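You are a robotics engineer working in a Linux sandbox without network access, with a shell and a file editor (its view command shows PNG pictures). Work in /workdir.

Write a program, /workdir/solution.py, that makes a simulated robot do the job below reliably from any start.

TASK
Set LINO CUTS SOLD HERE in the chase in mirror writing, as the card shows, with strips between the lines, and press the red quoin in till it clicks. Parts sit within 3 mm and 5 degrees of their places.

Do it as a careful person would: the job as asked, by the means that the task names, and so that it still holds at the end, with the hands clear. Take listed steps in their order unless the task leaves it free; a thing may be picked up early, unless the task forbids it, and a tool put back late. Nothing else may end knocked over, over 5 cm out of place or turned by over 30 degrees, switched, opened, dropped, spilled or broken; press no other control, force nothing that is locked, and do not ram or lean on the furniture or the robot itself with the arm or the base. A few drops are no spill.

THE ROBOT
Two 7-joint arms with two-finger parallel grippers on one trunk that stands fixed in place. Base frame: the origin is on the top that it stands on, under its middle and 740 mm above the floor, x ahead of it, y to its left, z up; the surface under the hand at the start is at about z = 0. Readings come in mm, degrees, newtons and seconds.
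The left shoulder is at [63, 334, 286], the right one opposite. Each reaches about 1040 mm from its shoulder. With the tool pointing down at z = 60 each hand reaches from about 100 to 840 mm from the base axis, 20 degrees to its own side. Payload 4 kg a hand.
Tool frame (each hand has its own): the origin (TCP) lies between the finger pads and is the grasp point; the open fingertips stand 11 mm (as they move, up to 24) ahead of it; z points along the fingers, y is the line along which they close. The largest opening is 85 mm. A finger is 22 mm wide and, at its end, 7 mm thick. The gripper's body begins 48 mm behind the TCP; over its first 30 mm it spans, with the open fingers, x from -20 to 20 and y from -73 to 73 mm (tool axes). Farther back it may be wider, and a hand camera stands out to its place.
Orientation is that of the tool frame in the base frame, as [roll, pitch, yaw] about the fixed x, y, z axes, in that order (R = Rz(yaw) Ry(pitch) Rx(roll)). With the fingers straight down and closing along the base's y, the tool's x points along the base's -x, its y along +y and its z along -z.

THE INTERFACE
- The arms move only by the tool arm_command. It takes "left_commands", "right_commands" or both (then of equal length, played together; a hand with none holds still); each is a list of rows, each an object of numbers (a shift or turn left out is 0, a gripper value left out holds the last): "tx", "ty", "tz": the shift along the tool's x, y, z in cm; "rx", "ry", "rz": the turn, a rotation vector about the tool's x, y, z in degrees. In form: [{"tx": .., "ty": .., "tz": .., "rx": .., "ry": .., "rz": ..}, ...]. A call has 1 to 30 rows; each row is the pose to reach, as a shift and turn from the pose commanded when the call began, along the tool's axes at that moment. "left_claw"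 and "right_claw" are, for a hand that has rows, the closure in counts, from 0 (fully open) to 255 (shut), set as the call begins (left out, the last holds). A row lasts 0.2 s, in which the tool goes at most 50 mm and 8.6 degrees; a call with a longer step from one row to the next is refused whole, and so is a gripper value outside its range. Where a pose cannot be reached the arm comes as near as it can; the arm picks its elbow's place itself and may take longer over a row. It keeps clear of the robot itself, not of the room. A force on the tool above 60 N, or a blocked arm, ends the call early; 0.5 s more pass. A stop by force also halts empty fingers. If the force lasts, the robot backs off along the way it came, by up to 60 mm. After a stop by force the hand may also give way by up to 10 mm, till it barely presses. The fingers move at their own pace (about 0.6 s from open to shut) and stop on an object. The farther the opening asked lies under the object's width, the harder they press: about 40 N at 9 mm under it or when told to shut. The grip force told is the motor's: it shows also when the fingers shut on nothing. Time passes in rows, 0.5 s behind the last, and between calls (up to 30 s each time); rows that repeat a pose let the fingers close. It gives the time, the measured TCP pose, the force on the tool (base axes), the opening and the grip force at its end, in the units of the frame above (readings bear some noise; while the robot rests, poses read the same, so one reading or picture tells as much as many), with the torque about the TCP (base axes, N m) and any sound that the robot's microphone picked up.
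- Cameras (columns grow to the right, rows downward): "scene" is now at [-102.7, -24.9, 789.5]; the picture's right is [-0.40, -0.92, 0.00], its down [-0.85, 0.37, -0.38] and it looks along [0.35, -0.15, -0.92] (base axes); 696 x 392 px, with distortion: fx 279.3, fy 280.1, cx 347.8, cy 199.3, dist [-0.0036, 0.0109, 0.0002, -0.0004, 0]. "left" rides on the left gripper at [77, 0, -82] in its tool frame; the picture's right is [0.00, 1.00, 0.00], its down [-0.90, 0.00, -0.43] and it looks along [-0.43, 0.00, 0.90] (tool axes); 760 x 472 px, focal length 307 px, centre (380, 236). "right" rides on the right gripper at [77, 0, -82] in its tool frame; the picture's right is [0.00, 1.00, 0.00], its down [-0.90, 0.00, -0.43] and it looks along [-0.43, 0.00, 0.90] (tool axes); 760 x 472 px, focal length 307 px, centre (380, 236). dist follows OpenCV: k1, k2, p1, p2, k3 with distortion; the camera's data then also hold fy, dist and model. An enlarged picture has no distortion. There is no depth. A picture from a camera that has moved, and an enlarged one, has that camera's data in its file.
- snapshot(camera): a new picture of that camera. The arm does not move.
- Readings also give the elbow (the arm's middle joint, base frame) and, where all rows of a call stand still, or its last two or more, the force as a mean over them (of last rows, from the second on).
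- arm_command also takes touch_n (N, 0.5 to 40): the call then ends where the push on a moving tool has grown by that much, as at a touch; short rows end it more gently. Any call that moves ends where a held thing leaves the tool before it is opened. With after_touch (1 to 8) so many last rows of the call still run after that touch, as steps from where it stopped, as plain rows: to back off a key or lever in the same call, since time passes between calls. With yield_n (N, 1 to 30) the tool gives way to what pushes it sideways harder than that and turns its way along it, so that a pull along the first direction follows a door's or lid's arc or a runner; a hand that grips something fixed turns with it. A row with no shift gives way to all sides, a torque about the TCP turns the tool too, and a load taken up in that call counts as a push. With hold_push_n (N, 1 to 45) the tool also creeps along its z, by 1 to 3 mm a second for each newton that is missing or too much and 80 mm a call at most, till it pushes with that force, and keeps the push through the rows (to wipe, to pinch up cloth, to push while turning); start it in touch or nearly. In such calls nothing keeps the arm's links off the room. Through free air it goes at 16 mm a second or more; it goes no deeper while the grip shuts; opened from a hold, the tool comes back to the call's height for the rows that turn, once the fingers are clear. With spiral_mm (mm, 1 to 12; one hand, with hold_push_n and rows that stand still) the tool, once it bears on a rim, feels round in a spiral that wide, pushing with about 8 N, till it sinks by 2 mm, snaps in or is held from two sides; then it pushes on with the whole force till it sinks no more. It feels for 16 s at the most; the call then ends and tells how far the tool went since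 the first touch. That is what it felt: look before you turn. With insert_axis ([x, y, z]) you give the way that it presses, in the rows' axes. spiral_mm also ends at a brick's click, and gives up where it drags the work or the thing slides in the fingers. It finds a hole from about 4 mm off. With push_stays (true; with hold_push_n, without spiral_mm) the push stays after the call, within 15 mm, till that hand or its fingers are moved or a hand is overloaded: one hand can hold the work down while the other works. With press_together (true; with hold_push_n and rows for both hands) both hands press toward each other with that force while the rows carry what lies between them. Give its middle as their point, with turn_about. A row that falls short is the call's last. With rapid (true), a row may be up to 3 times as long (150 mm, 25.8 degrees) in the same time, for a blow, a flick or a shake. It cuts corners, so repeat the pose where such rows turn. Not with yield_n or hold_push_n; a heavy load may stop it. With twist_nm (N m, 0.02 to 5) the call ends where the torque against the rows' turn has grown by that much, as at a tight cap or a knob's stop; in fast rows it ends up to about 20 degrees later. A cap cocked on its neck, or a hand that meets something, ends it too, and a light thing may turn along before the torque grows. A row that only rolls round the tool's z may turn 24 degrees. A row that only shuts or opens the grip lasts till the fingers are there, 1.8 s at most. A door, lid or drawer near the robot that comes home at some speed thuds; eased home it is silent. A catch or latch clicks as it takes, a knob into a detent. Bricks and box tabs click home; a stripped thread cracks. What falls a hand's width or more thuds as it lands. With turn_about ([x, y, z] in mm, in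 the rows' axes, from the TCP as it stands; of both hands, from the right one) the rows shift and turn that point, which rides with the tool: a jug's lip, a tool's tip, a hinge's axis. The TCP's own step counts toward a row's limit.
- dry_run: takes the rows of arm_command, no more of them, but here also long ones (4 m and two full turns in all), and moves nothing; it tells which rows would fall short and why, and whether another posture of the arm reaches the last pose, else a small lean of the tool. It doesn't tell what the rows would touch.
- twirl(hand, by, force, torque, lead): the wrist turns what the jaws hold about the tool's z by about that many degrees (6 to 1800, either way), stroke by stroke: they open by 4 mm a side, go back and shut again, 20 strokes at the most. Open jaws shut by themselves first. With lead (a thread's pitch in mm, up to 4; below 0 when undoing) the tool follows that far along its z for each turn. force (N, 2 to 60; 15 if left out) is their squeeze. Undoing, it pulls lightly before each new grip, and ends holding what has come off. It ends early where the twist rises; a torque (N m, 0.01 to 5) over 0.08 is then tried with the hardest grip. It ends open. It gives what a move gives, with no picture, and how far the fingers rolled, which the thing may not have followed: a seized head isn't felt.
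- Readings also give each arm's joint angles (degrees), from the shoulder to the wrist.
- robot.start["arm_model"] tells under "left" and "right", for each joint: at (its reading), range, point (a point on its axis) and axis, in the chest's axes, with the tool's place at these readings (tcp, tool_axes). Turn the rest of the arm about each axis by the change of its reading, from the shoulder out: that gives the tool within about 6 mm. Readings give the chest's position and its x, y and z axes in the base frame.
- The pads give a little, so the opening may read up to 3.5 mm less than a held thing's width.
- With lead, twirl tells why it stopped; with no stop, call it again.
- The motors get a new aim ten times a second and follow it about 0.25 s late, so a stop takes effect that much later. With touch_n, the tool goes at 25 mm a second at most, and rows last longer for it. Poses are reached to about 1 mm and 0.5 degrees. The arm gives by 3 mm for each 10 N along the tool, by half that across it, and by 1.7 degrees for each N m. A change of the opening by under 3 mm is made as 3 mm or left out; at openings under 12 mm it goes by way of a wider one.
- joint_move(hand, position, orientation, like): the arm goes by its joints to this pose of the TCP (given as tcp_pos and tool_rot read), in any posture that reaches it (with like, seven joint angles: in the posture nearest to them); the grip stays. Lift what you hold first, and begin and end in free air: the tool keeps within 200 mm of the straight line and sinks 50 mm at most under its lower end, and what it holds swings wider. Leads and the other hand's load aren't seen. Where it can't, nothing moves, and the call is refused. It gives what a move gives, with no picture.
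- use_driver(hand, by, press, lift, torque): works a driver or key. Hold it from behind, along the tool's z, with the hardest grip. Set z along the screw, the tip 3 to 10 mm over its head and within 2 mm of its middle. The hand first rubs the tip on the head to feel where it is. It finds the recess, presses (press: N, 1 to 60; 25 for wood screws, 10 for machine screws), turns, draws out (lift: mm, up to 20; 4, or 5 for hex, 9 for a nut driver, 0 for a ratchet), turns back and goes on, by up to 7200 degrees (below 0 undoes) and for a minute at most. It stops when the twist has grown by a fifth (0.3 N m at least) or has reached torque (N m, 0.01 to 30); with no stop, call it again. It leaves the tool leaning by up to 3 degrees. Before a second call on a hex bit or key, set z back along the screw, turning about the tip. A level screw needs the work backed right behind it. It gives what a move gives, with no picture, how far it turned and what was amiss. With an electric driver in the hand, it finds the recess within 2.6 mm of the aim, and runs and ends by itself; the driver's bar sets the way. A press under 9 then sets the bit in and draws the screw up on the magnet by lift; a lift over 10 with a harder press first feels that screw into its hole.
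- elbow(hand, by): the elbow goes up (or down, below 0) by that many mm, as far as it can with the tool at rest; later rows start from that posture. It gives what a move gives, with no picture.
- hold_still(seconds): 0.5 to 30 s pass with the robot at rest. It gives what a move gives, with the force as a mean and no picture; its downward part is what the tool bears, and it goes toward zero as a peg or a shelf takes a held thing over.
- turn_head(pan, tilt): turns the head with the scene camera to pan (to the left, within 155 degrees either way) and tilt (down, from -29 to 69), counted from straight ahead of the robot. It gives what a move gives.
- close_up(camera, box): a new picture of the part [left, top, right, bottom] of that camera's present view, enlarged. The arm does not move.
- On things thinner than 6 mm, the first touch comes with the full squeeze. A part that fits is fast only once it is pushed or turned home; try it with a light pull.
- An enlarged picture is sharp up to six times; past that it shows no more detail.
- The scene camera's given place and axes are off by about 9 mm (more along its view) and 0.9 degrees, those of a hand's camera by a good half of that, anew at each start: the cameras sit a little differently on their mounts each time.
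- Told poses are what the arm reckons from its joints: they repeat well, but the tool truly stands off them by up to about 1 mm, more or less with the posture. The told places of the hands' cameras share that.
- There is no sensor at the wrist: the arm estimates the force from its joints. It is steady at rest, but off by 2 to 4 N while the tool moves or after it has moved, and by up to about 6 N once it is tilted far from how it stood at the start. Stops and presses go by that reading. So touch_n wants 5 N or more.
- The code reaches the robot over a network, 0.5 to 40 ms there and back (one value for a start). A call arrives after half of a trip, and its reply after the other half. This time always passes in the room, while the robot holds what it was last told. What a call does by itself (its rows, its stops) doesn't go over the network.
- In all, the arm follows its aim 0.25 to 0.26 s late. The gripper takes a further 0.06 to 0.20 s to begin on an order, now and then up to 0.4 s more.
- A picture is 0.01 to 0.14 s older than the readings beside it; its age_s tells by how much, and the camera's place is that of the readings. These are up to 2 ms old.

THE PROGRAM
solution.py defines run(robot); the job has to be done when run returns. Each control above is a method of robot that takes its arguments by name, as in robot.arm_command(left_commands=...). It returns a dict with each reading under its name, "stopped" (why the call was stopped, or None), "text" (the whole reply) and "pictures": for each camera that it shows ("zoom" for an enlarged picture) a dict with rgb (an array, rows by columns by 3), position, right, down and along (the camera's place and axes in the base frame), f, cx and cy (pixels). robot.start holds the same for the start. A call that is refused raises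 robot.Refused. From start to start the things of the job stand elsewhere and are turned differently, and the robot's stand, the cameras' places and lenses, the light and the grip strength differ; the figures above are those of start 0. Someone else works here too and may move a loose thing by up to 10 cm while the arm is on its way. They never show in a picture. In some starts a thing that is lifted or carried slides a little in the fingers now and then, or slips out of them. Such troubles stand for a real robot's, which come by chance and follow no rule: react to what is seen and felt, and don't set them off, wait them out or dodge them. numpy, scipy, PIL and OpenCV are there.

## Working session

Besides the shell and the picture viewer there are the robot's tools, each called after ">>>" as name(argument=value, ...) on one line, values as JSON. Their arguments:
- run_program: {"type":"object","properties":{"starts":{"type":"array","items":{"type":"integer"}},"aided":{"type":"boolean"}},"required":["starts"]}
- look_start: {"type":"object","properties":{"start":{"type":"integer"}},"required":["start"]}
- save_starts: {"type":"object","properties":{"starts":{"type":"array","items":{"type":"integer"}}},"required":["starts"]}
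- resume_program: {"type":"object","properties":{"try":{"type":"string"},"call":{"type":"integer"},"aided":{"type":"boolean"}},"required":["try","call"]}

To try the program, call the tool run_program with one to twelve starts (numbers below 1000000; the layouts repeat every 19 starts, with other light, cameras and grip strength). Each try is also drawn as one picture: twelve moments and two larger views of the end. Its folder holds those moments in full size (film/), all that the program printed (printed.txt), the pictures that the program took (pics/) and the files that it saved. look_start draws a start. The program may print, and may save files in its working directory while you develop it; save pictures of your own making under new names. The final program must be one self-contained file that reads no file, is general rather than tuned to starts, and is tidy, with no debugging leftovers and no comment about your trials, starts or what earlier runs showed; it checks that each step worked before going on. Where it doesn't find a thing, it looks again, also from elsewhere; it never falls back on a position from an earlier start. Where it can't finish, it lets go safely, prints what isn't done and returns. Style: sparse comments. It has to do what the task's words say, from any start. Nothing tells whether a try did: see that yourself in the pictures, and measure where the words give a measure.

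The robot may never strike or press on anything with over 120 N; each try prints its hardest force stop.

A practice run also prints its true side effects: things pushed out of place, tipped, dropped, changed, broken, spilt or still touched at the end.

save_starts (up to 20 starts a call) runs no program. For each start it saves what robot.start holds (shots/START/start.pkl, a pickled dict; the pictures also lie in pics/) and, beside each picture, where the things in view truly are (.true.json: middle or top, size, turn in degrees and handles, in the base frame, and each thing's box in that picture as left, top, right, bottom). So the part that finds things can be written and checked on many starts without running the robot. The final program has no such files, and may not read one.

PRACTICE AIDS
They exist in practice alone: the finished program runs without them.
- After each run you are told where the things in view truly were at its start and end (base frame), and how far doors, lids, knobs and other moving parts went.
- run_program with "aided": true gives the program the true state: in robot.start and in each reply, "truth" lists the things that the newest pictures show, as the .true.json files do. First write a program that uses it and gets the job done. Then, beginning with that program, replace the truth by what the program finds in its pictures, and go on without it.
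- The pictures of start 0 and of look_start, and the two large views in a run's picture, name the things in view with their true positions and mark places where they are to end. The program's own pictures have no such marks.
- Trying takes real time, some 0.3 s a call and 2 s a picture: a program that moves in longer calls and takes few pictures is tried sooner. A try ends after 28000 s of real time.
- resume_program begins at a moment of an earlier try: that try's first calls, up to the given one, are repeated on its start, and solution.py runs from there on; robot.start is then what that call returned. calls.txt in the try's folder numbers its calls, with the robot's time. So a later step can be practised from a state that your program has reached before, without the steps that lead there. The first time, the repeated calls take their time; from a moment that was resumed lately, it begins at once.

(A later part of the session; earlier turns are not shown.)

```bash
cd /workdir; cat dev/src/e_plan.py; sed -n 1,260p dev/src/f_job.py
```

```text
# ---------------------------------------------------------------- what goes where, and how it is held

HOVER, PRESS, MOST_LEAN, NO_WAY = 42.0, 0.7, 62.0, 1000


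class Slot:
    """A part's place in the chase, with all before it pushed up to the head and the right side."""

    def __init__(self, kind, x, y, ends_line=False):
        self.kind, self.x, self.y, self.ends_line = kind, x, y, ends_line
        self.pose, self.setback = frame(x, y, BED), 19.0 if kind == "strip" else 0.0

    def way_in(self):
        """Poses of the part in the chase: it comes down with room to spare and slides up to its neighbours."""
        x, y = self.x, self.y - self.setback
        if self.kind in WIDTH and not self.ends_line:
            return [frame(x - 3, y - 3, 30), frame(x - 3, y - 3, BED + 1), frame(x + PRESS, y + PRESS, BED + 1), frame(x, y, BED)]
        if self.kind in WIDTH:
            level = RIM + 2.5
            return [frame(x - 3, y - 2.5, 30), frame(x - 3, y - 2.5, level), frame(x + PRESS, y - 2.5, level),
                    frame(x + PRESS / 2, y - 2.5, BED + 1), frame(x + PRESS / 2, y + PRESS, BED + 1), frame(x, y, BED)]
        if self.kind == "quoin":
            level = RIM + 2.5
            return [frame(x, y - 3, 32), frame(x, y - 3, level), frame(x, y + 1 + PRESS, level), frame(x, y, level),
                    frame(x, y, BED + 4)]
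        return [frame(x - 2.5, y, 32), frame(x - 2.5, y, RIM + 4), frame(x - 2.5, y, RIM, pitch=4.5),
                frame(x + PRESS / 2, y, RIM, pitch=4.5), frame(x + PRESS / 2, y, RIM - 5), frame(x, y, BED)]


def layout():
    slots, y = [], INNER[1]
    for line in LINES:
        if slots:
            slots.append(Slot("strip", INNER[0] - 50, y - 8))
            y -= 16
        x = INNER[0]
        for index, letter in enumerate(line, 1):
            slots.append(Slot(letter, x - WIDTH[letter] / 2, y - 15, index == len(line)))
            x -= WIDTH[letter]
        y -= 30
    return slots + [Slot("quoin", 0, (y - INNER[1]) / 2)]


class Grip:
    """A way to hold a part: the tool's pose in the part's frame, the width held and the opening before."""

    def __init__(self, part, tips, width, spare, cost):
        self.part, self.width, self.opening, self.cost = part, width, width + 2 * spare, cost
        self.pose = tips @ DOWN @ frame(z=-fingertip(width))

    def tools(self, pose):
        return [frame(z=height) @ pose @ self.pose for height in (0, HOVER / 2, HOVER)]


def setting_grips(part, lean):
    """Grips that keep the fingers above the rim and off the letter beside."""
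    kind, grips = part.kind, []
    for flip, yaw, pitch, spare in product((0, 180) if kind in SYMMETRIC else (0,), (0, 180), {lean, -lean}, (12, 8, 5)):
        slope = np.sin(np.radians(pitch))
        if kind in WIDTH:
            x, z, width = min(0, WIDTH[kind] / 2 - 13.5 - 8 * max(slope, 0)), RIM - BED + 1 + 11 * abs(slope), 30
        else:
            x, z, width = (0, 4 + 5 * abs(slope), 16) if kind == "strip" else (0, KNOB[2] - 7, KNOB[1])
        tips = frame(yaw=flip) @ frame(x, 0, z, pitch=pitch) @ frame(yaw=yaw)
        grips.append((flip, Grip(part, tips, width, spare, 12 - spare)))
    return grips


def fetching_grips(part):
    """Any grip that will do to shift an upright part, leaning if need be."""
    kind, grips = part.kind, []
    length, depth, height = KNOB if kind == "quoin" else SIZE[kind]
    sides = [(0, depth), (180, depth)] + [(90, length), (270, length)] * (kind in WIDTH)
    skews = (0, -14, 14) if kind in WIDTH else (0,)
    shifts = (0, -25, 25) if kind == "strip" else (0,)
    for (yaw, width), skew, x, pitch, roll, spare in product(sides, skews, shifts, range(-60, 61, 10), (0, -10, 10), (12, 7)):
        low = 11 * abs(np.sin(np.radians(pitch))) + (width / 2 + spare + 7) * abs(np.sin(np.radians(roll)))
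        z = max(height - (11 if part.stands_on_table() else 6), low + 2)
        cost = abs(pitch) + 3 * abs(roll) + 2 * abs(skew) + abs(x) / 2 + 2 * (12 - spare)
        if z < height - 4:
            grips.append(Grip(part, frame(x, 0, z, yaw + skew, pitch, roll), width, spare, cost))
    return grips


def turning_grips(part):
    """Grips on a tipped part, from above or leaning far enough to turn it over."""
    kind, grips = part.kind, []
    length, depth, height = part.solids()[-1]
    axes = [(frame(), depth), (frame(yaw=90), length), (frame(roll=90), height)]
    backs = dict(quoin=(0,), strip=(3,)).get(kind, (0, 4))
    for (axis, width), pitch, flip, back, spare in product(axes, range(-180, 180, 15), (0, 180), backs, (12, 7)):
        tips = frame(z=height / 2) @ axis @ frame(pitch=pitch) @ frame(z=back, yaw=flip)
        if kind == "quoin" and width == length:
            if abs(pitch) > 90:
                continue
            tips = frame(z=11 * abs(tips[2, 0])) @ tips
        placed = part.pose @ tips
        if width < 60 and abs(placed[2, 1]) < 0.5 and slant(placed) < MOST_LEAN:
            grips.append(Grip(part, tips, width, spare, slant(placed) / 2 + 40 * placed[2, 0] + 2 * (12 - spare) + 3 * back))
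    return grips


def landings(grip):
    """The stances in which this grip can lay its part down, no more tipped than it is now."""
    part = grip.part
    # A strip is too long to be held by its ends: it is tilted until it rolls over when let go.
    options = stances(part.kind) + [frame(z=7) @ stance("strip", roll=40)] * (part.kind == "strip" and part.turns_needed())
    return [Part(part.kind, option) for option in options
            if slant(option @ grip.pose @ DOWN) < MOST_LEAN and slant(option) < slant(part.pose) + 45]


def settled(kind, pose):
    """The part once it has been let go at this pose."""
    return Part(kind, pose if slant(pose) > 45 else frame(*pose[:2, 3], 0, yaw_of(pose)))


def strain(arm, grips, poses, beside, opening=None):
    """How hard it is to be at these parts' poses with these grips; infinite where the arm cannot."""
    result = np.zeros(len(grips))
    openings = np.array([grip.opening if opening is None else grip.width + opening for grip in grips])
    for value in np.unique(openings):
        chosen = np.flatnonzero(openings == value)
        tools = np.array([grips[index].tools(poses[index]) for index in chosen])
        reach, room = (gap.reshape(len(chosen), -1).min(1) for gap in arm.room_at(tools.reshape(-1, 4, 4), hand_shape(value), beside))
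        result[chosen] = np.where(np.minimum(reach, room) > 0, 25 * ramp(-reach, -60, 0) + 10 * ramp(-room, -3, 0), np.inf)
    return result


# ---------------------------------------------------------------- the job

class Job:
    def __init__(self, robot):
        self.robot, self.room = robot, Room()
        self.left, self.right = self.arms = [Arm(robot, side, self.room) for side in ("left", "right")]
        self.left.other, self.right.other = self.right, self.left
        self.scene, self.active = Camera(robot, "scene"), self.left
        self.slots, self.unclear, self.failed, self.searches = layout(), [], [], 0

    # -- finding things

    def map_room(self, view):
        room = self.room
        room.boards.update(find_boards(view))
        if room.boards:
            room.wall, room.outline = find_wall(view, room.boards), table_outline(view)

    def get_bearings(self):
        room = self.room
        for pan, tilt in ((0, 62), (-30, 55), (30, 55), (0, 45)):
            self.robot.turn_head(pan=pan, tilt=tilt)
            view = self.scene.look()
            self.map_room(view)
            room.chase = find_chase(view) if room.chase is None else room.chase
            if room.chase is not None and "sheet" in room.boards:
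                break
        else:
            raise Trouble("the chase and the instruction sheet were not both found")
        for arm in self.arms:
            arm.get_clear()
            arm.at_rest = arm.bulk()
        for arm in self.arms:
            arm.park()
        self.map_room(self.scene.look())
        for arm in self.arms:
            if room.off_wall(SHOULDER[arm.side]) > 250:
                self.calibrate_hand(arm)
        if not any(arm.calibrated for arm in self.arms):
            raise Trouble("neither hand's camera gets a steady view of the chase")
        self.clear_hands()
        view = self.scene.enlarge(room.chase[:3, 3], 1.6)
        seen = find_chase(view, room.chase)
        if seen is not None:
            self.scene.fix = calibrate([view], [seen], room.chase)[0]
            self.map_room(self.scene.look())
        if "card" not in room.boards:
            self.find_card()

    def find_card(self):
        sheet = self.room.boards["sheet"]
        for arm, x in product(self.arms[::-1], (330, 220)):
            self.use(arm)
            if arm.face(apply(sheet, (x, -60, 0)), 420, yaw_of(sheet) + 90):
                card = find_boards(arm.camera.look()).get("card")
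                if card is not None:
                    self.room.boards["card"] = card
                    return

    def calibrate_hand(self, arm):
        """Finds how the hand's camera truly sits, from views of the empty chase from all sides."""
        self.use(arm)
        for _ in range(2):
            offset = self.room.chase[:3, 3] - SHOULDER[arm.side]
            outward, views, seen = np.degrees(np.arctan2(offset[1], offset[0])), [], []
            for turn, distance in ((50, 260), (120, 190), (180, 310), (240, 190), (310, 240)):
                if arm.face(self.room.chase[:3, 3], distance, outward + turn):
                    view = arm.camera.look()
                    chase = find_chase(view, self.room.chase)
                    if chase is not None:
                        views.append(view), seen.append(chase)
                        self.room.chase = chase
            if len(views) >= 3:
                fix, chase, misfit = calibrate(views, seen)
                if misfit < 0.6:
                    arm.camera.fix, arm.calibrated, self.room.chase = fix, True, chase
                    return
            self.find_chase_again()
            self.use(arm)

    def find_chase_again(self):
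        self.clear_hands()
        chase = find_chase(self.scene.look(), None, self.room.filled_to())
        self.room.chase = self.room.chase if chase is None else chase

    def accounted(self, name, point, known):
        """Whether a spot of colour belongs to a known part, or lies off the table."""
        return (any(colour_of(part.kind) == name and part.distance(point) < 11 for part in known)
                or cv2.pointPolygonTest(self.room.outline, (float(point[0]), float(point[1])), True) < 8)

    def refresh(self, view):
        """Finds anew the known parts that a view shows from near by; those that it found."""
        room = self.room
        room.loose = [part for part in room.loose if view.from_above(part.middle(), 2, 2.5)["table"].mean() < 0.6]
        return [part for part in room.loose if view.grain(part.middle()) < 1.1 and view.shows(part.middle())[0]
                and find_again(view, part, room.floors(part.middle()))]

    def identify_stray(self, view, name, point):
        """The missing part that lies at a spot, tipped over or on the chase; or None."""
        room, kinds = self.room, [kind for kind in self.missing() if colour_of(kind) == name]
        if not 0 < len(kinds) < 3:
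            return None
        quoin = Part("quoin", room.chase @ self.slots[-1].pose)
        if name == "quoin" and quoin.distance(point) < 11:
            # The quoin's place is marked in red; only the knob tells them apart.
            _, share, quoin.pose = cover_near(view, quoin, 4)
            return quoin if share > 0.65 else None
        _, share, pose, kind = best_lying(view, kinds, point, room.floors(point))
        return Part(kind, pose) if share > 0.4 else None

    def look_around(self, camera):
        """Brings the list of loose parts up to date with all that a camera shows."""
        room, view = self.room, camera.look()
        self.refresh(view)
        for name, pose in room.boards.items():
            view.hide(apply(pose, on_board(*(corners((*BOARDS[name], 0))[:, :2] + (0, BOARDS[name][1] / 2)).T)))
        closes, doubtful = [], []
        for name, point in spots(view, (room.outline.min(0), room.outline.max(0)), room.chase):
            wanted = name != "quoin" or name in self.missing()
            if not wanted or view.grain(point) > (2 if camera.arm else 4.5) or self.accounted(name, point, room.parts()):
                continue
            ring = point + (35 if name == "wood" else 70) * np.array([(1, 0, 0), (-1, 0, 0), (0, 1, 0), (0, -1, 0)])
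            close = next((close for close in closes if close.shows(ring).all()), None)
            if close is None:
                close = camera.enlarge(point, view.grain(point) / 0.7)
                closes.append(close)
            part = None if on_chase(room.chase, point) else identify(close, name, point)
            if part:
                room.loose = [other for other in room.loose if apart(other.pose, part.pose) > 14] + [part]
            doubtful.append((name, point, close))
        self.unclear = []
        for name, point, close in doubtful:
            if not self.accounted(name, point, room.parts()):
                part = self.identify_stray(close, name, point)
                room.loose += [part] if part else []
                self.unclear += [] if part else [point]

    def missing(self):
        known = Counter(part.kind for part in self.room.loose + self.room.done)
        return list(Counter(slot.kind for slot in self.slots) - known)

    def face(self, point, distance):
        """The arm that has brought its camera over a point, or None."""
        for arm in sorted(self.arms, key=lambda arm: abs(np.linalg.norm(point - SHOULDER[arm.side]) - 500)
                          + 400 * (not arm.calibrated) + 80 * (arm is not self.active)):
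            self.use(arm)
            if arm.face(point, distance):
                return arm
        return None

    def search(self):
        """Looks for the missing parts, first with the scene camera and then with the hands."""
        room = self.room
        self.clear_hands()
        self.look_around(self.scene)
        if not self.missing():
            return
        bare, points = table_map(self.scene.look())
        hidden = [point for point in points[::8, ::8][cv2.blur(bare.astype(np.float32), (9, 9))[::8, ::8] < 0.3]
                  if not self.accounted(None, point, []) and room.off_wall(point) > 150]
        places = self.unclear + sorted(hidden, key=lambda point: np.linalg.norm(point - room.chase[:3, 3]))
        while places:
            arm = self.face(places[0], 260)
            if arm:
                self.look_around(arm.camera)
                if not self.missing():
                    return
            places = [point for point in places if np.linalg.norm(point - places[0]) > 110]
        self.searches += 1
        if self.searches > 1:
            raise Lost(f"no {self.missing()[0]} was found")
        room.loose = []

    # -- handling parts

    def use(self, arm):
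        arm.other.park()
        self.active = arm

    def clear_hands(self):
        self.active.park()
        self.active.other.park()

    def slot_plans(self, part, slot):
        """(cost, arm, grip, flip) for each way to hold a part in its slot, leaning only if the slot needs it."""
        for lean in (0, 6, 12, 18):
            flips, grips = zip(*setting_grips(part, lean))
            goals = [self.room.chase @ frame(slot.x, slot.y - slot.setback, BED, flip) for flip in flips]
            plans = [(cost + grip.cost + 12 * (arm is not self.active), arm, grip, flip) for arm in self.arms if arm.calibrated
                     for cost, grip, flip in zip(strain(arm, grips, goals, self.room.chase, 6), grips, flips) if np.isfinite(cost)]
            if plans:
                return plans
        raise Lost(f"no hand reaches the place of the {slot.kind}")

    def setting_plans(self, part, slot):
        """Those of the slot's plans with which the part can be taken from where it lies."""
        plans = []
        for arm, group in groupby([] if part.turns_needed() else self.slot_plans(part, slot), lambda plan: plan[1]):
            costs, _, grips, flips = zip(*group)
            costs += strain(arm, grips, [part.pose] * len(grips), part) + [self.penalty(arm, grip) for grip in grips]
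            plans += [plan for plan in zip(costs, [arm] * len(grips), grips, flips) if np.isfinite(plan[0])]
        return plans

    def fetching_plans(self, part, turns):
        """(cost, arm, grip, stance) for each way to take a part and lay it down so that it needs so many more turns."""
        grips, plans = turning_grips(part) if part.turns_needed() else fetching_grips(part), []
        for arm in self.arms:
            for cost, grip in zip(strain(arm, grips, [part.pose] * len(grips), part), grips):
                if np.isfinite(cost):
                    cost += grip.cost + self.penalty(arm, grip) + 150 * (not arm.calibrated)
                    plans += [(cost + slant(lying.pose @ grip.pose @ DOWN) / 2, arm, grip, lying.pose)
                              for lying in landings(grip) if lying.turns_needed() == turns]
        return plans

    def penalty(self, arm, grip):
        """Grips like those that have failed on a part are tried last."""
        tool = grip.part.pose @ grip.pose
        return sum(60 for side, pose in self.failed if side == arm.side and apart(pose, tool) < 25
                   and np.linalg.norm(untwist(relative(pose, tool))[3:]) < 15)

    def free_places(self, kind):
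        """Bare places on the table with room for such a part, those near the chase first."""
        bare, points = table_map(self.scene.look())
        room, needed = cv2.distanceTransform(bare, cv2.DIST_L2, 5)[::5, ::5] * 5, 50 if kind in WIDTH else 75
        places = [point for point in points[::5, ::5][room > needed]
                  if all(part.distance(point) > needed for part in self.room.loose)]
        return sorted(places, key=lambda point: np.linalg.norm(point - self.room.chase[:3, 3]))[:200:2]

    def prospects(self, part):
        """How hard it is to take the next step with a part that lies so."""
        slot = next((slot for slot in self.remaining() if slot.kind == part.kind), None)
        if part.turns_needed():
            plans = self.fetching_plans(part, part.turns_needed() - 1)
        else:
            plans = self.setting_plans(part, slot) if slot else [[0]]
        return min((plan[0] for plan in plans), default=np.inf)

    def resting_places(self, arm, grip, lying, places):
        """(cost, pose) for some poses on the table to which this grip can bring its part."""
        poses = [frame(*place, yaw) @ lying for place in places for yaw in range(0, 360, 30)]
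        costs = strain(arm, [grip] * len(poses), poses, grip.part) + np.arange(len(poses)) // 12
        found = []
        for index in [index for index in np.argsort(costs) if np.isfinite(costs[index])][:120:2]:
            found.append((costs[index] + min(self.prospects(settled(grip.part.kind, poses[index])), NO_WAY), poses[index]))
            if sum(cost < NO_WAY for cost, _ in found) > 7:
                break
        return found

    def fetch(self, parts):
        """Tries to stand one of the parts up, or to shift it to where an arm can go on with it; whether there is a way."""
        self.clear_hands()
        places = self.free_places(parts[0].kind)
        for turns in range(3):
            plans = [plan for part in parts for plan in self.fetching_plans(part, turns)]
            for _, arm, grip, lying in sorted(plans, key=lambda plan: plan[0])[:12]:
                found = [(cost, pose) for cost, pose in self.resting_places(arm, grip, lying, places) if cost < NO_WAY]
                if found:
                    if self.approach(arm, grip):
```

```bash
cd /workdir; sed -n 261,510p dev/src/f_job.py; cat dev/debug.py
```

```text
                        self.pick(arm, grip)
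                        self.put_down(arm, found)
                    return True
        return False

    def bring_near(self, parts):
        """Fetches one of the parts; if all are hemmed in, goes nearer to the boards or shifts a neighbour."""
        room = self.room
        if self.fetch(parts):
            return
        neighbours = [other for other in room.loose if other not in parts
                      and any(apart(other.pose, part.pose) < 90 for part in parts)]
        if any(self.fetch([other]) for other in neighbours):
            return
        if room.doubt < 2:
            raise Lost(f"no hand can get at the {parts[0].kind}")
        room.doubt -= 4.5

    def approach(self, arm, grip):
        """Brings the open hand over a part and looks; whether the grip can be made as planned."""
        part, planned = grip.part, grip.part.pose
        self.use(arm)
        self.failed.append((arm.side, planned @ grip.pose))
        arm.travel(grip.tools(planned)[-1], grip.opening)
        if part not in self.refresh(arm.camera.look()):
            self.room.loose = [other for other in self.room.loose if other is not part]
            self.look_around(arm.camera)
            return False
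        self.failed.pop()
        shift, turn = np.linalg.norm(untwist(relative(planned, part.pose)).reshape(2, 3), axis=1)
        if shift > 20 or turn > 10:
            return False
        return min(gap.min() for gap in arm.room_at(grip.tools(part.pose), hand_shape(grip.opening), part)) > -1

    def pick(self, arm, grip):
        part = grip.part
        low, _, high = grip.tools(part.pose)
        self.failed.append((arm.side, low))
        self.room.loose.remove(part)
        arm.follow(arm.line([frame(z=-HOVER / 3) @ high], 12))
        if arm.follow(arm.line([low], 4.5), touch_n=8)["stopped"]:
            raise Trouble(f"the fingers met something on their way down to the {part.kind}")
        arm.grip(max(grip.width - 12, 0))
        if not -5 < arm.gap - grip.width < 8:
            arm.let_go(grip.opening - arm.gap)
            raise Trouble(f"the fingers did not close squarely on the {part.kind}")
        arm.held, arm.seen = Part(part.kind, relative(arm.tool, part.pose)), None
        self.failed.pop()

    def put_down(self, arm, places):
        held = arm.held
        arm.rise(HOVER)
        goals = [frame(z=HOVER) @ pose @ np.linalg.inv(held.pose) for _, pose in places]
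        if not places or not arm.travel_to_best(goals, [cost for cost, _ in places]):
            raise Trouble(f"there is no way to put the {held.kind} down")
        low = frame(z=-HOVER) @ arm.aim
        arm.follow(arm.line([frame(z=12) @ low], 10))
        arm.follow(arm.line([low], 2), touch_n=6)
        self.room.loose.append(settled(held.kind, min((pose for _, pose in places), key=lambda pose: abs(pose - low @ held.pose).sum())))
        arm.let_go(12)
        arm.rise()

    def see_chase(self, view, slot):
        """Finds the chase anew, most truly at the slot."""
        edges = chase_edges(self.room.filled_to())
        rough, _ = view.fit(edges, self.room.chase, (6, 3))
        chase, share = view.fit(edges, rough, (2, 1.2), (5, 5, 0.3, 0.3, 0.3, 3))
        if share < 0.6:
            raise Trouble("the chase is not where it was")
        self.room.chase = frame(*apply(chase, (slot.x, slot.y, RIM))[:2], 0, yaw_of(chase)) @ frame(-slot.x, -slot.y)
        return self.room.chase

    def place(self, arm, slot, flip):
        def tool(pose):
            return self.room.chase @ pose @ frame(yaw=flip) @ np.linalg.inv(arm.held.pose)

        arm.see_held()
        arm.rise(HOVER)
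        arm.travel(tool(frame(slot.x - 3, slot.y - slot.setback - 3, HOVER)))
        self.see_chase(arm.camera.look(), slot)
        arm.see_held()
        first, *tools = [tool(pose) for pose in slot.way_in()]
        arm.follow(arm.line([first], 8))
        for force in (12, 18, 24):
            stopped = arm.follow(arm.line(tools, 2.5), touch_n=force)["stopped"]
            now, goal = (apply(pose, arm.held.pose[:3, 3]) for pose in (arm.tool, tools[-1]))
            if not stopped or now[2] < RIM - 7:
                arm.let_go(8)
                return arm.rise(HOVER)
            if now[2] > RIM - 1.2:
                break
            # It has entered but rubs; the hand has given way, and goes on down from there.
            tools = [frame(*(now - goal)[:2]) @ tools[-1]]
        raise Trouble(f"the {slot.kind} met something on its way in")

    def push_strip(self, arm, slot, setback):
        """Slides the strip up to the line with the thin ends of the shut fingers, and draws them well back."""
        def tips(back, z=BED + 7):
            return arm.tips_at(apply(self.room.chase, (0, slot.y - 15 - back, z)))

        arm.follow(arm.line([tips(setback + 7, 34)], 6), 0)
        if not arm.follow(arm.line([tips(setback + 7), tips(6)], 4), touch_n=10)["stopped"]:
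            arm.follow(arm.line([tips(-2)], 1), touch_n=8)
        away = frame(*-9 * self.room.chase[:3, 1]) @ arm.aim
        arm.follow(arm.line([away], 4) + [away] + arm.line([frame(z=HOVER) @ away], 10, away), touch_n=25)

    def press_quoin(self, arm, slot):
        """Presses on the quoin's grip with the shut fingers, harder each time, until it clicks."""
        top = arm.tips_at(apply(self.room.chase @ slot.pose, (0, 0, KNOB[2])))
        arm.follow(arm.line([frame(z=16) @ top], 6) + [frame(z=16) @ top] * 3, 0)
        arm.follow(arm.line([top], 1.5), touch_n=6)
        for force in (18, 27, 36, 45, 45):
            arm.follow([arm.aim] * 12, hold_push_n=force, insert_axis=(-arm.aim[2, :3]).tolist())
            if arm.heard_click():
                return arm.rise()
        arm.rise()
        raise Trouble("the quoin did not click")

    def misplaced(self, arm, slots):
        """The slots whose part is not seen in place, neither from here nor from two other sides."""
        for turn in (None, 60, -120):
            middle = apply(self.room.chase, np.mean([slot.pose[:3, 3] for slot in slots], axis=0))
            if turn is None or arm.face(middle, 210, state_of(arm.aim)[3] + turn):
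                view = arm.camera.look()
                slots = [slot for slot in slots if not sits_at(view, slot.kind, self.see_chase(view, slot) @ slot.pose)]
            if not slots:
                break
        return slots

    def finish(self, arm, slot, setback):
        """Pushes a strip or the quoin home, and checks that the part sits in its place."""
        if slot.kind == "quoin":
            self.press_quoin(arm, slot)
        for _ in range(3 if slot.kind == "strip" else 1):
            over = arm.aim
            if slot.kind == "strip":
                self.push_strip(arm, slot, setback)
            if not self.misplaced(arm, [slot]):
                return self.room.done.append(slot)
            arm.travel(frame(z=15) @ over)
        raise Trouble(f"the {slot.kind} does not sit in its place")

    def lies_ready(self, part, slot):
        """Whether a strip or the quoin lies in the chase so that it only has to be pushed home."""
        place = relative(self.room.chase @ slot.pose, part.pose)
        room_behind = slot.y + INNER[1] - 32 if slot.kind == "strip" else 4
        return (part.kind == slot.kind not in WIDTH and not part.turns_needed() and abs(place[1, 0]) < 0.15
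                and abs(place[0, 3]) < 5 and -room_behind < place[1, 3] < 4 and place[2, 3] < 6)

    def advance(self, slot):
        """Sets the slot's part, or else takes a step toward it."""
        room = self.room
        if self.missing():
            return self.search()
        strays = [part for part in room.loose if on_chase(room.chase, part.middle())]
        parts = strays[:1] or [part for part in room.loose if part.kind == slot.kind]
        if self.lies_ready(parts[0], slot):
            _, arm, grip, flip = min(self.slot_plans(parts[0], slot), key=lambda plan: plan[0])
            setback = max(slot.y - relative(room.chase, parts[0].pose)[1, 3], 0)
            self.use(arm)
            arm.travel(room.chase @ frame(slot.x, slot.y - setback, HOVER, flip) @ grip.pose)
            self.see_chase(arm.camera.look(), slot)
            room.loose.remove(parts[0])
            return self.finish(arm, slot, setback)
        plans = [plan for part in parts if part.kind == slot.kind for plan in self.setting_plans(part, slot)]
        if not plans:
            return self.bring_near(parts)
        _, arm, grip, flip = min(plans, key=lambda plan: plan[0])
        if self.approach(arm, grip):
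            self.pick(arm, grip)
            arm.sounds = []
            self.place(arm, slot, flip)
            self.finish(arm, slot, slot.setback)

    def empty_hand(self):
        arm = self.active
        if arm.held:
            arm.rise(HOVER)
            now = Part(arm.held.kind, arm.tool @ arm.held.pose)
            grip = Grip(now, frame(), arm.width, 7, 0)
            grip.pose, places = np.linalg.inv(arm.held.pose), self.free_places(now.kind)
            self.put_down(arm, [place for lying in landings(grip) for place in self.resting_places(arm, grip, lying.pose, places)])
        arm.rise()

    def take_stock(self):
        """After a mishap: empties the hand, and finds the chase, what is set in it and the loose parts anew."""
        room = self.room
        self.empty_hand()
        self.find_chase_again()
        self.look_around(self.scene)
        arm = self.face(room.chase[:3, 3], 240)
        if arm and arm.calibrated:
            latest = [slot for slot in room.done if slot.y < room.filled_to() + 20]
            wrong = self.misplaced(arm, latest) if latest else []
            room.done = [slot for slot in room.done if slot not in wrong]
            room.loose = [part for part in room.loose if not on_chase(room.chase, part.middle())]
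            self.look_around(arm.camera)

    def set_type(self):
        tries, shaken = Counter(), False
        while slots := self.remaining():
            tries[slots[0]] += 1
            if tries[slots[0]] == 1:
                self.room.doubt = 14.0
            if tries[slots[0]] > 24:
                raise Lost(f"the {slots[0].kind} could not be set")
            try:
                if shaken:
                    self.take_stock()
                else:
                    self.advance(slots[0])
                shaken = False
            except Trouble as trouble:
                print(f"Trying again: {trouble}.")
                shaken = True

    def remaining(self):
        return [slot for slot in self.slots if slot not in self.room.done]

    def work(self):
        self.get_bearings()
        self.set_type()
        arm = self.face(self.room.chase[:3, 3], 240) or self.active
        wrong = self.misplaced(arm, [slot for slot in self.slots if slot.kind != "strip"])
        self.room.done = [slot for slot in self.slots if slot not in wrong]
        if wrong:
            raise Lost("not every part is in its place")
        self.clear_hands()

    def give_up(self):
        for step in (self.empty_hand, self.clear_hands):
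            with suppress(Trouble, Lost, self.robot.Refused):
                if self.room.wall is not None and self.room.chase is not None:
                    step()


def run(robot):
    job = Job(robot)
    try:
        job.work()
        print("Done: the lines are set and the quoin has clicked in.")
    except (Trouble, Lost, robot.Refused) as trouble:
        job.give_up()
        print(f"Not done: {trouble}. Not in place: {', '.join(slot.kind for slot in job.remaining()) or 'nothing'}.")
import time, pickle, traceback
np.set_printoptions(suppress=True, precision=2, linewidth=200)
_LOG = open('log.txt', 'w'); _N = [0]; _T0 = time.time(); _POSES = {}
def log(*a): print(f'[{_N[0]} {time.time()-_T0:.0f}s]', *a, file=_LOG, flush=True)
class _Robot:
    def __init__(s, r): s.r = r; s.start = r.start; s.Refused = r.Refused; s.truth = r.start.get('truth')
    def __getattr__(s, name):
        def call(**kw):
            _N[0] += 1
            reply = getattr(s.r, name)(**kw)
            if reply.get('truth'): s.truth = reply['truth']
            if name in ('snapshot', 'close_up'): _POSES[_N[0]] = (name, kw, {k: v for k, v in reply.items() if k not in ('pictures', 'text')})
            extra = {k: v for k, v in reply.items() if not k.startswith(('left', 'right', 'chest', 'head', 'stopped in')) and k not in ('text', 'pictures', 'clock', 'truth') and v}
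            if name in ('elbow', 'joint_move'): log('   ', name, np.round(reply[kw['hand']+'_joint angles']).astype(int), reply[kw['hand']+'_tcp_pos'], extra or '')
            if name == 'arm_command':
                h = 'left' if 'left_commands' in kw else 'right'
                log('   ', h[0], len(kw[h+'_commands']), {k: v for k, v in kw.items() if 'commands' not in k} or '', reply[h+'_tcp_pos'], reply[h+'_tool_rot'], 'F', reply[h+'_contact_force'], 'gap', reply[h+'_finger_gap'], 'q', np.round(reply[h+'_joint angles']).astype(int), extra or '')
            return reply
        return call
def _trace(cls, name, show=lambda *a, **k: '', after=lambda r, *a, **k: ''):
    f = getattr(cls, name)
    def g(*a, **k):
        log(name, show(*a, **k))
        r = f(*a, **k)
        t = after(r, *a, **k)
        if t: log(name, '->', t)
        return r
    setattr(cls, name, g)
def _p(pose): return np.r_[pose[:3, 3], yaw_of(pose)].round(1)
def _parts(job): return ' '.join(f'{p.kind}({p.pose[0,3]:.0f},{p.pose[1,3]:.0f},{yaw_of(p.pose):.0f}{'' if p.stands_on_table() else ',z%.0f,s%.0f' % (p.pose[2,3], slant(p.pose))})' for p in job.room.loose)
_trace(Job, 'calibrate_hand', lambda j, a: a.side, lambda r, j, a: f'{a.camera.fix} {_p(j.room.chase)}')
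_trace(Job, 'get_bearings', after=lambda r, j: f'scene {j.scene.fix} boards { {k: _p(v) for k, v in j.room.boards.items()} } wall {_p(j.room.wall)}')
_trace(Job, 'look_around', lambda j, c: c.name, lambda r, j, c: f'{len(j.room.loose)} {_parts(j)} unclear {[p[:2].round().tolist() for p in j.unclear]}')
_trace(Job, 'search', lambda j: j.missing())
_trace(Job, 'find_card')
_trace(Job, 'fetch', lambda j, p: p[0].kind)
_trace(Job, 'approach', lambda j, a, g: f'{a.side} {g.part.kind} {_p(g.part.pose)} tool {state_of(g.part.pose @ g.pose).round()} open {g.opening}', lambda r, j, a, g: f'{r} {_p(g.part.pose)}')
_trace(Job, 'put_down', after=lambda r, j, a, p: f'{_p(j.room.loose[-1].pose)} slant {slant(j.room.loose[-1].pose):.0f}')
_trace(Job, 'take_stock', after=lambda r, j: f'done {len(j.room.done)}')
_trace(Job, 'identify_stray', lambda j, v, n, p: f'{n} {p}', lambda r, *a: r and f'{r.kind} {_p(r.pose)} slant {slant(r.pose):.0f}')
_trace(Job, 'place', lambda j, a, s, *r: s.kind)
_trace(Job, 'empty_hand')
_fit = View.fit; _SH = []; _FITS = []; _sits = sits_at
def sits_at(view, kind, place):
    _FITS.clear(); r = _sits(view, kind, place); p, s = max(_FITS, key=lambda f: f[1]); log('  SET', kind, untwist(relative(place, p))[[0, 1, 5]], round(s, 2), '' if r else 'NO'); return r
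def _logged_fit(self, edges, pose, reaches, freedom=(50, 50, 0, 0, 0, 30)):
    r = _fit(self, edges, pose, reaches, freedom); _SH.append(float(r[1]))
    who = traceback.extract_stack(limit=2)[0].name
    if who == 'sits_at' or traceback.extract_stack(limit=3)[0].name == 'sits_at': _FITS.append(r)
    if who in ('see_chase',) and reaches[0] == 2 and r[1] < 0.75: log('  fit', who, untwist(relative(pose, r[0])), round(r[1], 2))
    return r
View.fit = _logged_fit
_held = Arm.see_held
def _seen(self):
    before = self.held.pose.copy(); first = self.seen is None
    try: _held(self)
    finally: log('  HELD', 'first' if first else 'later', self.held.kind, untwist(relative(before, self.held.pose)), [round(x, 2) for x in _SH[-(1 if first else 8):]])
Arm.see_held = _seen
_print = print
def print(*a, **k):
    if 'file' not in k: log('PRINT', *a)
    _print(*a, **k)
_run = run
def run(robot):
    try: _run(_Robot(robot))
    finally: pickle.dump(_POSES, open('poses.pkl', 'wb'))
    _print(f'calls {_N[0]}, {time.time()-_T0:.0f} s')
```

```bash
cd /workdir; cat dev/t20.py dev/t1.py dev/lib.py dev/ed.py dev/build.py dev/mockall.sh; cat dev/mock.py
```

```text
# look_around's pieces on the start pictures: where the quoin lies
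exec(open('/workdir/dev/lib.py').read())
ims=[]; Q={}
for s in range(19):
    d=start(s); best=None; ch=[x for k,x in truth(s) if k=='chase'][0]@frame(y=-16.3); B,W,O,_=pickle.load(open(f'/workdir/dev/world{s}.pkl','rb')); out=[]
    for h in ('scene','left','right'):
        p=d['pictures'][h]; g=white_balance(p['rgb'])
        if g is None: continue
        v=View(p,np.zeros(6),g)
        if h!='scene': v.hide_fingers(frame(*d[h+'_tcp_pos'],*d[h+'_tool_rot'][::-1]),85)
        for name,pose in B.items(): v.hide(apply(pose, on_board(*(corners((*BOARDS[name], 0))[:, :2] + (0, BOARDS[name][1] / 2)).T)))
        seen=[]
        for n,q in spots(v,(O.min(0),O.max(0)),ch):
            if n=='quoin' and not on_chase(ch,q) and all(x.distance(q)>11 for x in seen):
                t=time.time(); up=identify(v,n,q); a,sh,pose,k=best_lying(v,['quoin'],q,(0,)); seen.append(Part(k,pose))
                out.append(f'{h} g{v.grain(q):.1f} up={bool(up)} {a:.0f} {sh:.2f} s{slant(pose):.0f} {pose[:2,3].round()} {yaw_of(pose):.0f} t{time.time()-t:.1f}')
                if sh>0.4 and (best is None or v.grain(q)<best[0]): best=(v.grain(q),v,pose,p)
    print(s,' | '.join(out))
    if best:
        _,v,pose,p=best; u,w=v.project(pose[:3,3]); r=80/best[0]
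        im=cv2.warpAffine(p['rgb'][:,:,::-1],np.array([[r/110,0,u-r],[0,r/110,w-r]]),(220,220),flags=cv2.INTER_CUBIC|cv2.WARP_INVERSE_MAP)
        for c in (v.project(apply(pose,np.vstack([corners(SIZE['quoin']),corners(KNOB)[1::2]])))-(u-r,w-r))*110/r: cv2.circle(im,tuple(c.round().astype(int)),1,(255,255,0),-1)
        if slant(pose)>45: Q[s]=Part('quoin',pose).middle()[:2]
    else: im=np.zeros((220,220,3),np.uint8)
    cv2.putText(im,str(s),(4,14),0,0.5,(0,255,255),1); ims.append(im)
montage(ims,7); pickle.dump(Q,open('/workdir/dev/quoins.pkl','wb'))
exec(open('/workdir/dev/lib.py').read())
ims=[]
for s in range(19):
    d=start(s); T=truth(s); t=time.time()
    p=d['pictures']['scene']; v=View(p,np.zeros(6),white_balance(p['rgb']))
    ch=find_chase(v); tc=[x for k,x in T if k=='chase'][0]@frame(yaw=0)
    B=find_boards(v)
    im=p['rgb'][:,:,::-1].copy()
    for n,b in B.items():
        w,h=BOARDS[n]; cv2.polylines(im,[v.project(apply(b,on_board(np.array([-1,1,1,-1])*w/2,np.array([0,0,h,h])))).round().astype(int)],True,(255,0,0),1)
    sp=spots(v,(np.array([-200,-850]),np.array([1100,850])))
    for n,q in sp: cv2.circle(im,tuple(v.project(q).round().astype(int)),3,dict(wood=(255,255,255),strip=(255,255,0),quoin=(255,0,255))[n],-1)
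    ims.append(im[:300,100:630])
    line=f'{s} chase {None if ch is None else (ch[:2,3]-apply(tc,[0,-16.3,0])[:2],round(wrap(yaw_of(ch)-yaw_of(tc)),1))} {list(B)} {time.time()-t:.1f}s'
    for h in('left','right'):
        p=d['pictures'][h]; g=white_balance(p['rgb'])
        if g is None: continue
        v=View(p,np.zeros(6),g); v.hide_fingers(frame(*d[h+'_tcp_pos'],*d[h+'_tool_rot'][::-1]),85)
        for n,q in spots(v,(np.array([-200,-850]),np.array([1100,850]))):
            P=identify(v,n,q)
            if P is None: line+=' -'+n[0]; continue
            k,x=min(T,key=lambda t:apart(t[1],P.pose))
            if apart(x,P.pose)>15: line+=' ('+P.kind+')'; continue
            e=wrap(yaw_of(P.pose)-yaw_of(x)); e=wrap(2*e)/2 if k in SYMMETRIC else e
            line+=' '+P.kind[0]+('' if k==P.kind and abs(e)<3 else f'!!{k},{e:.0f}')
    print(line)
montage(ims[:10],3);montage(ims[10:],3,'b.png')
import glob,pickle,json,time,sys
for _f in sorted(glob.glob('/workdir/dev/src/*.py')): exec(compile(open(_f).read(),_f,'exec'))
np.set_printoptions(suppress=True,precision=2,linewidth=200)
def truth(s):
    th={}
    for c in ['scene','left','right']:
        for x in json.load(open(f'/workdir/shots/{s}/pics/000_{c}.true.json'))['things']: th[(x['name'],tuple(x['centre']))]=x
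    return [(x['name'].split()[1].upper() if 'letter' in x['name'] else x['name'].split()[1],frame(*x['centre'][:2],0,x['yaw'])) for x in th.values()]
def start(s): return pickle.load(open(f'/workdir/shots/{s}/start.pkl','rb'))
def draw(im,view,pts,col=(0,0,255),s=1):
    for u,v in (view.project(pts)+.5)*s-.5: cv2.circle(im,(int(round(u*16)),int(round(v*16))),12,col,-1,cv2.LINE_AA,4)
def montage(ims,cols,name='a.png'):
    H=max(i.shape[0] for i in ims);W=max(i.shape[1] for i in ims)
    ims=[np.pad(i,((0,H-i.shape[0]),(0,W-i.shape[1]),(0,0))) for i in ims]
    while len(ims)%cols: ims.append(ims[0]*0)
    cv2.imwrite('/workdir/pics/'+name,np.vstack([np.hstack(ims[k:k+cols]) for k in range(0,len(ims),cols)]))
def loadpic(path):
    p=json.load(open(path.replace('.png','.json'))); p['rgb']=cv2.imread(path)[:,:,::-1].copy(); return p
def picmap(run):
    calls=[int(l.split()[0]) for l in open(f'/workdir/runs/{run}/calls.txt') if l.split()[-1] in('snapshot','close_up')]
    files=sorted([f for f in glob.glob(f'/workdir/runs/{run}/pics/*.png') if not f.split('/')[-1].startswith('000')],key=lambda f:int(f.split('/')[-1].split('_')[0]))
    return dict(zip(calls,files))
def sub(f,a,b):
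    s=open(f).read(); assert s.count(a)==1,(f,a,s.count(a)); open(f,'w').write(s.replace(a,b))
def between(f,a,b,new):
    s=open(f).read(); i=s.index(a); j=s.index(b,i) if b else len(s); open(f,'w').write(s[:i]+new+s[j:])
M='dev/src/a_model.py'; V='dev/src/b_vision.py'; R='dev/src/c_room.py'; A='dev/src/d_arm.py'; P='dev/src/e_plan.py'; J='dev/src/f_job.py'; D='dev/debug.py'
import glob,sys
s=''.join(open(f).read() for f in sorted(glob.glob('/workdir/dev/src/*.py')))
for extra in sys.argv[1:]: s+='\n\n'+open('/workdir/dev/'+extra+'.py').read()
compile(s,'solution.py','exec'); open('/workdir/solution.py','w').write(s); print(len(s.splitlines()),'lines')
export OMP_NUM_THREADS=1 OPENBLAS_NUM_THREADS=1
cd /workdir; a=""; b=""; i=0
for x in "$@"; do if [ $((i%2)) = 0 ]; then a="$a $x"; else b="$b $x"; fi; i=$((i+1)); done
python3 dev/mock.py $a > /tmp/a.txt 2>&1 &
python3 dev/mock.py $b > /tmp/b.txt 2>&1; wait
cat /tmp/a.txt /tmp/b.txt | sed -e 's/park\[ *135. *-\?610. *400. *-\?15.\]//g' -e 's/\[-\?0. -\?0. -\?0.\]//g' | cut -c1-600 | sort -n
# kinematic mock: checks that planning gets through every layout
exec(open('/workdir/dev/lib.py').read())
import os
class Fake:
    def __init__(s,st):
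        s.start=st; s.Refused=KeyError; s.T={h:frame(*st[h+'_tcp_pos'],*st[h+'_tool_rot'][::-1]) for h in('left','right')}; s.gap=dict(left=85.,right=85.); s.rows=0; s.calls=0; s.hold=None
    def reply(s):
        r=dict(stopped=None,heard='snap')
        for h,T in s.T.items():
            e,b,l,_=posture(h,T[None]); r.update({h+'_tcp_pos':T[:3,3],h+'_tool_rot':Rotation.from_matrix(T[:3,:3]).as_euler('xyz',degrees=True),h+'_finger_gap':s.gap[h],h+'_contact_force':[0,0,0],h+'_elbow':e[0],h+'_joint angles':[0]*6+[l[0]*(1 if h=='left' else -1)]})
        return r
    def arm_command(s,**k):
        h='left' if 'left_commands' in k else 'right'; rows=k[h+'_commands']; s.rows+=len(rows); s.calls+=1
        prev=np.eye(4)
        for r in rows:
            P=twist(np.array([r[x] for x in('tx','ty','tz','rx','ry','rz')])*[10,10,10,1,1,1]); d=untwist(relative(prev,P)); prev=P
            if np.linalg.norm(d[:3])>50 or np.linalg.norm(d[3:])>8.6: print('   TOO LONG',d)
        s.T[h]=s.T[h]@P
        if h+'_claw' in k: s.gap[h]=max(np.interp(-k[h+'_claw'],-np.array((255,220,190,160,100,0)),(0,11.2,22,32,52,85.2)),s.hold or 0)
        return s.reply()
    def elbow(s,**k): return s.reply()
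    def turn_head(s,**k): return s.reply()
def parts_of(s):
    d=start(s); P=[Part(k,p) for k,p in truth(s) if k in SIZE]; Q=[]
    for p in P:
        if all(apart(p.pose,q.pose)>10 for q in Q): Q.append(p)
    for h in('left','right'):
        p=d['pictures'][h]; g=white_balance(p['rgb'])
        if g is None: continue
        v=View(p,np.zeros(6),g); v.hide_fingers(frame(*d[h+'_tcp_pos'],*d[h+'_tool_rot'][::-1]),85)
        for n,q in spots(v,(np.array([-200,-850]),np.array([1100,850]))):
            x=identify(v,n,q)
            if x and all(apart(x.pose,q.pose)>20 for q in Q): Q.append(x)
    return Q
def world(s):
    f=f'/workdir/dev/world{s}.pkl'
    if not os.path.exists(f):
        d=start(s); p=d['pictures']['scene']; v=View(p,np.zeros(6),white_balance(p['rgb'])); B=find_boards(v)
        pickle.dump((B,find_wall(v,B),table_outline(v),[(p.kind,p.pose) for p in parts_of(s)]),open(f,'wb'))
    return pickle.load(open(f,'rb'))
QUOIN=pickle.load(open('/workdir/dev/quoins.pkl','rb')) if os.path.exists('/workdir/dev/quoins.pkl') else {}
def hook(job,slot): pass
def mock(s,shuffle=0):
    B,W,O,parts=world(s); rob=Fake(start(s)); rob.start=dict(rob.start,**rob.reply()); job=Job(rob); room=job.room; room.boards,room.wall,room.outline=B,W,O
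    if 'card' not in B: B['card']=B['sheet']@frame(360,-20)
    room.chase=[x for k,x in truth(s) if k=='chase'][0]; room.chase=room.chase@frame(yaw=90)@frame(y=-16.3) if False else room.chase@frame(y=-16.3)
    rng=np.random.default_rng(shuffle)
    if shuffle: parts=[(k,p@frame(yaw=rng.uniform(0,360)*(k in WIDTH))) for k,p in parts]
    if s in QUOIN: parts=[p for p in parts if p[0]!='quoin']+[('quoin',frame(*QUOIN[s],0,rng.uniform(0,360)))]
    if shuffle%2 or s in QUOIN: parts=[(k,p@stance(k,roll=90) if k=='quoin' else p) for k,p in parts]
    if shuffle>=10: parts=[(k,p@stances(k)[rng.integers(len(stances(k)))] if k!='quoin' and rng.random()<.3 else p) for k,p in parts]
    log=[]; t=time.time()
    for a in job.arms: b=a.tool; a.get_clear(); a.at_rest=a.bulk(); log.append(f'{(a.tool[:3,3]-b[:3,3]).round()}')
    for a in job.arms: a.park(); log.append(f'park{state_of(a.tool)[:4].round()}')
    for a in job.arms:
        if room.off_wall(SHOULDER[a.side])>250:
            job.use(a); off=room.chase[:3,3]-SHOULDER[a.side]; out=np.degrees(np.arctan2(off[1],off[0]))
            n=sum(a.face(room.chase[:3,3],dd,out+tt) for tt,dd in ((50, 260), (120, 190), (180, 310), (240, 190), (310, 240))); a.calibrated=n>=3; log.append(f'cal{n}')
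    job.clear_hands(); room.doubt=14.; room.loose=[Part(k,p) for k,p in parts]
    job.missing=lambda: []; job.refresh=lambda v: list(room.loose); job.misplaced=lambda a,s:[]; job.see_chase=lambda v,s: room.chase; job.look_around=lambda c:None; job.find_chase_again=lambda:None
    for a in job.arms: a.camera.look=lambda:None; a.see_held=lambda:None
    def tm(view):
        x,y=np.meshgrid(np.arange(-200,201)*5.+400,np.arange(-240,241)*5.); pts=np.dstack([x,y,0*x]); bare=np.zeros(x.shape,np.uint8)
        px=lambda p: np.round((np.asarray(p)[:,:2]-(-600,-1200))/5).astype(np.int32)
        cv2.fillConvexPoly(bare,px(O),1)
        rect=lambda P,a,b,c,d: cv2.fillConvexPoly(bare,px(apply(P,[(a,c,0),(b,c,0),(b,d,0),(a,d,0)])),0)
        rect(room.chase,-68,68,-112,142); rect(frame(),-400,90,-60,60)
        for h in SHOULDER.values(): rect(frame(*h[:2]),-150,120,-70,70)
        for n,b in B.items(): rect(b,-BOARDS[n][0]/2,BOARDS[n][0]/2,0,400)
        for p in room.loose: rect(p.pose,-SIZE[p.kind][0]/2,SIZE[p.kind][0]/2,-15,15)
        return bare,pts
    globals()['table_map']=tm; job.scene.look=lambda:None
    pick=job.pick
    def pk(a,g):
        rob.hold=g.width; pick(a,g); rob.hold=None; lean=np.linalg.norm(state_of(a.tool)[4:]); log.append(a.side[0].lower()+g.part.kind[0]+(f'/{lean:.0f}' if lean>1 else ''))
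    job.pick=pk
    globals()['print']=lambda *a: log.append('<'+' '.join(map(str,a))+'>')
    job.take_stock=job.empty_hand
    for slot in job.slots:
        if not any(p.kind==slot.kind for p in room.loose): room.done.append(slot); log.append('-'); continue
        job.remaining=lambda: [x for x in job.slots[job.slots.index(slot):] if x not in room.done]
        try:
            room.doubt=14.
            for _ in range(12):
                if slot not in room.done:
                    try: job.advance(slot)
                    except Trouble as e: log.append(f'<{e}>'); job.empty_hand()
            if slot not in room.done: raise Lost('loop')
        except Lost as e: log.append(f'!!!{e} {[p.pose[:2,3].round() for p in room.loose if p.kind==slot.kind]}'); room.done.append(slot); hook(job,slot); room.loose=[p for p in room.loose if p not in [p for p in room.loose if p.kind==slot.kind][:1]]; job.left.held=job.right.held=None
    del globals()['print']
    print(s,' '.join(log),f'| rows {rob.rows} calls {rob.calls} cpu {time.time()-t:.0f}',flush=True)
if __name__=='__main__':
    for a in sys.argv[1:]:
        s,_,sh=a.partition(':')
        try: mock(int(s),int(sh or 0))
        except Trouble as e: globals().pop('print',0); print(s,'TROUBLE',e)
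```

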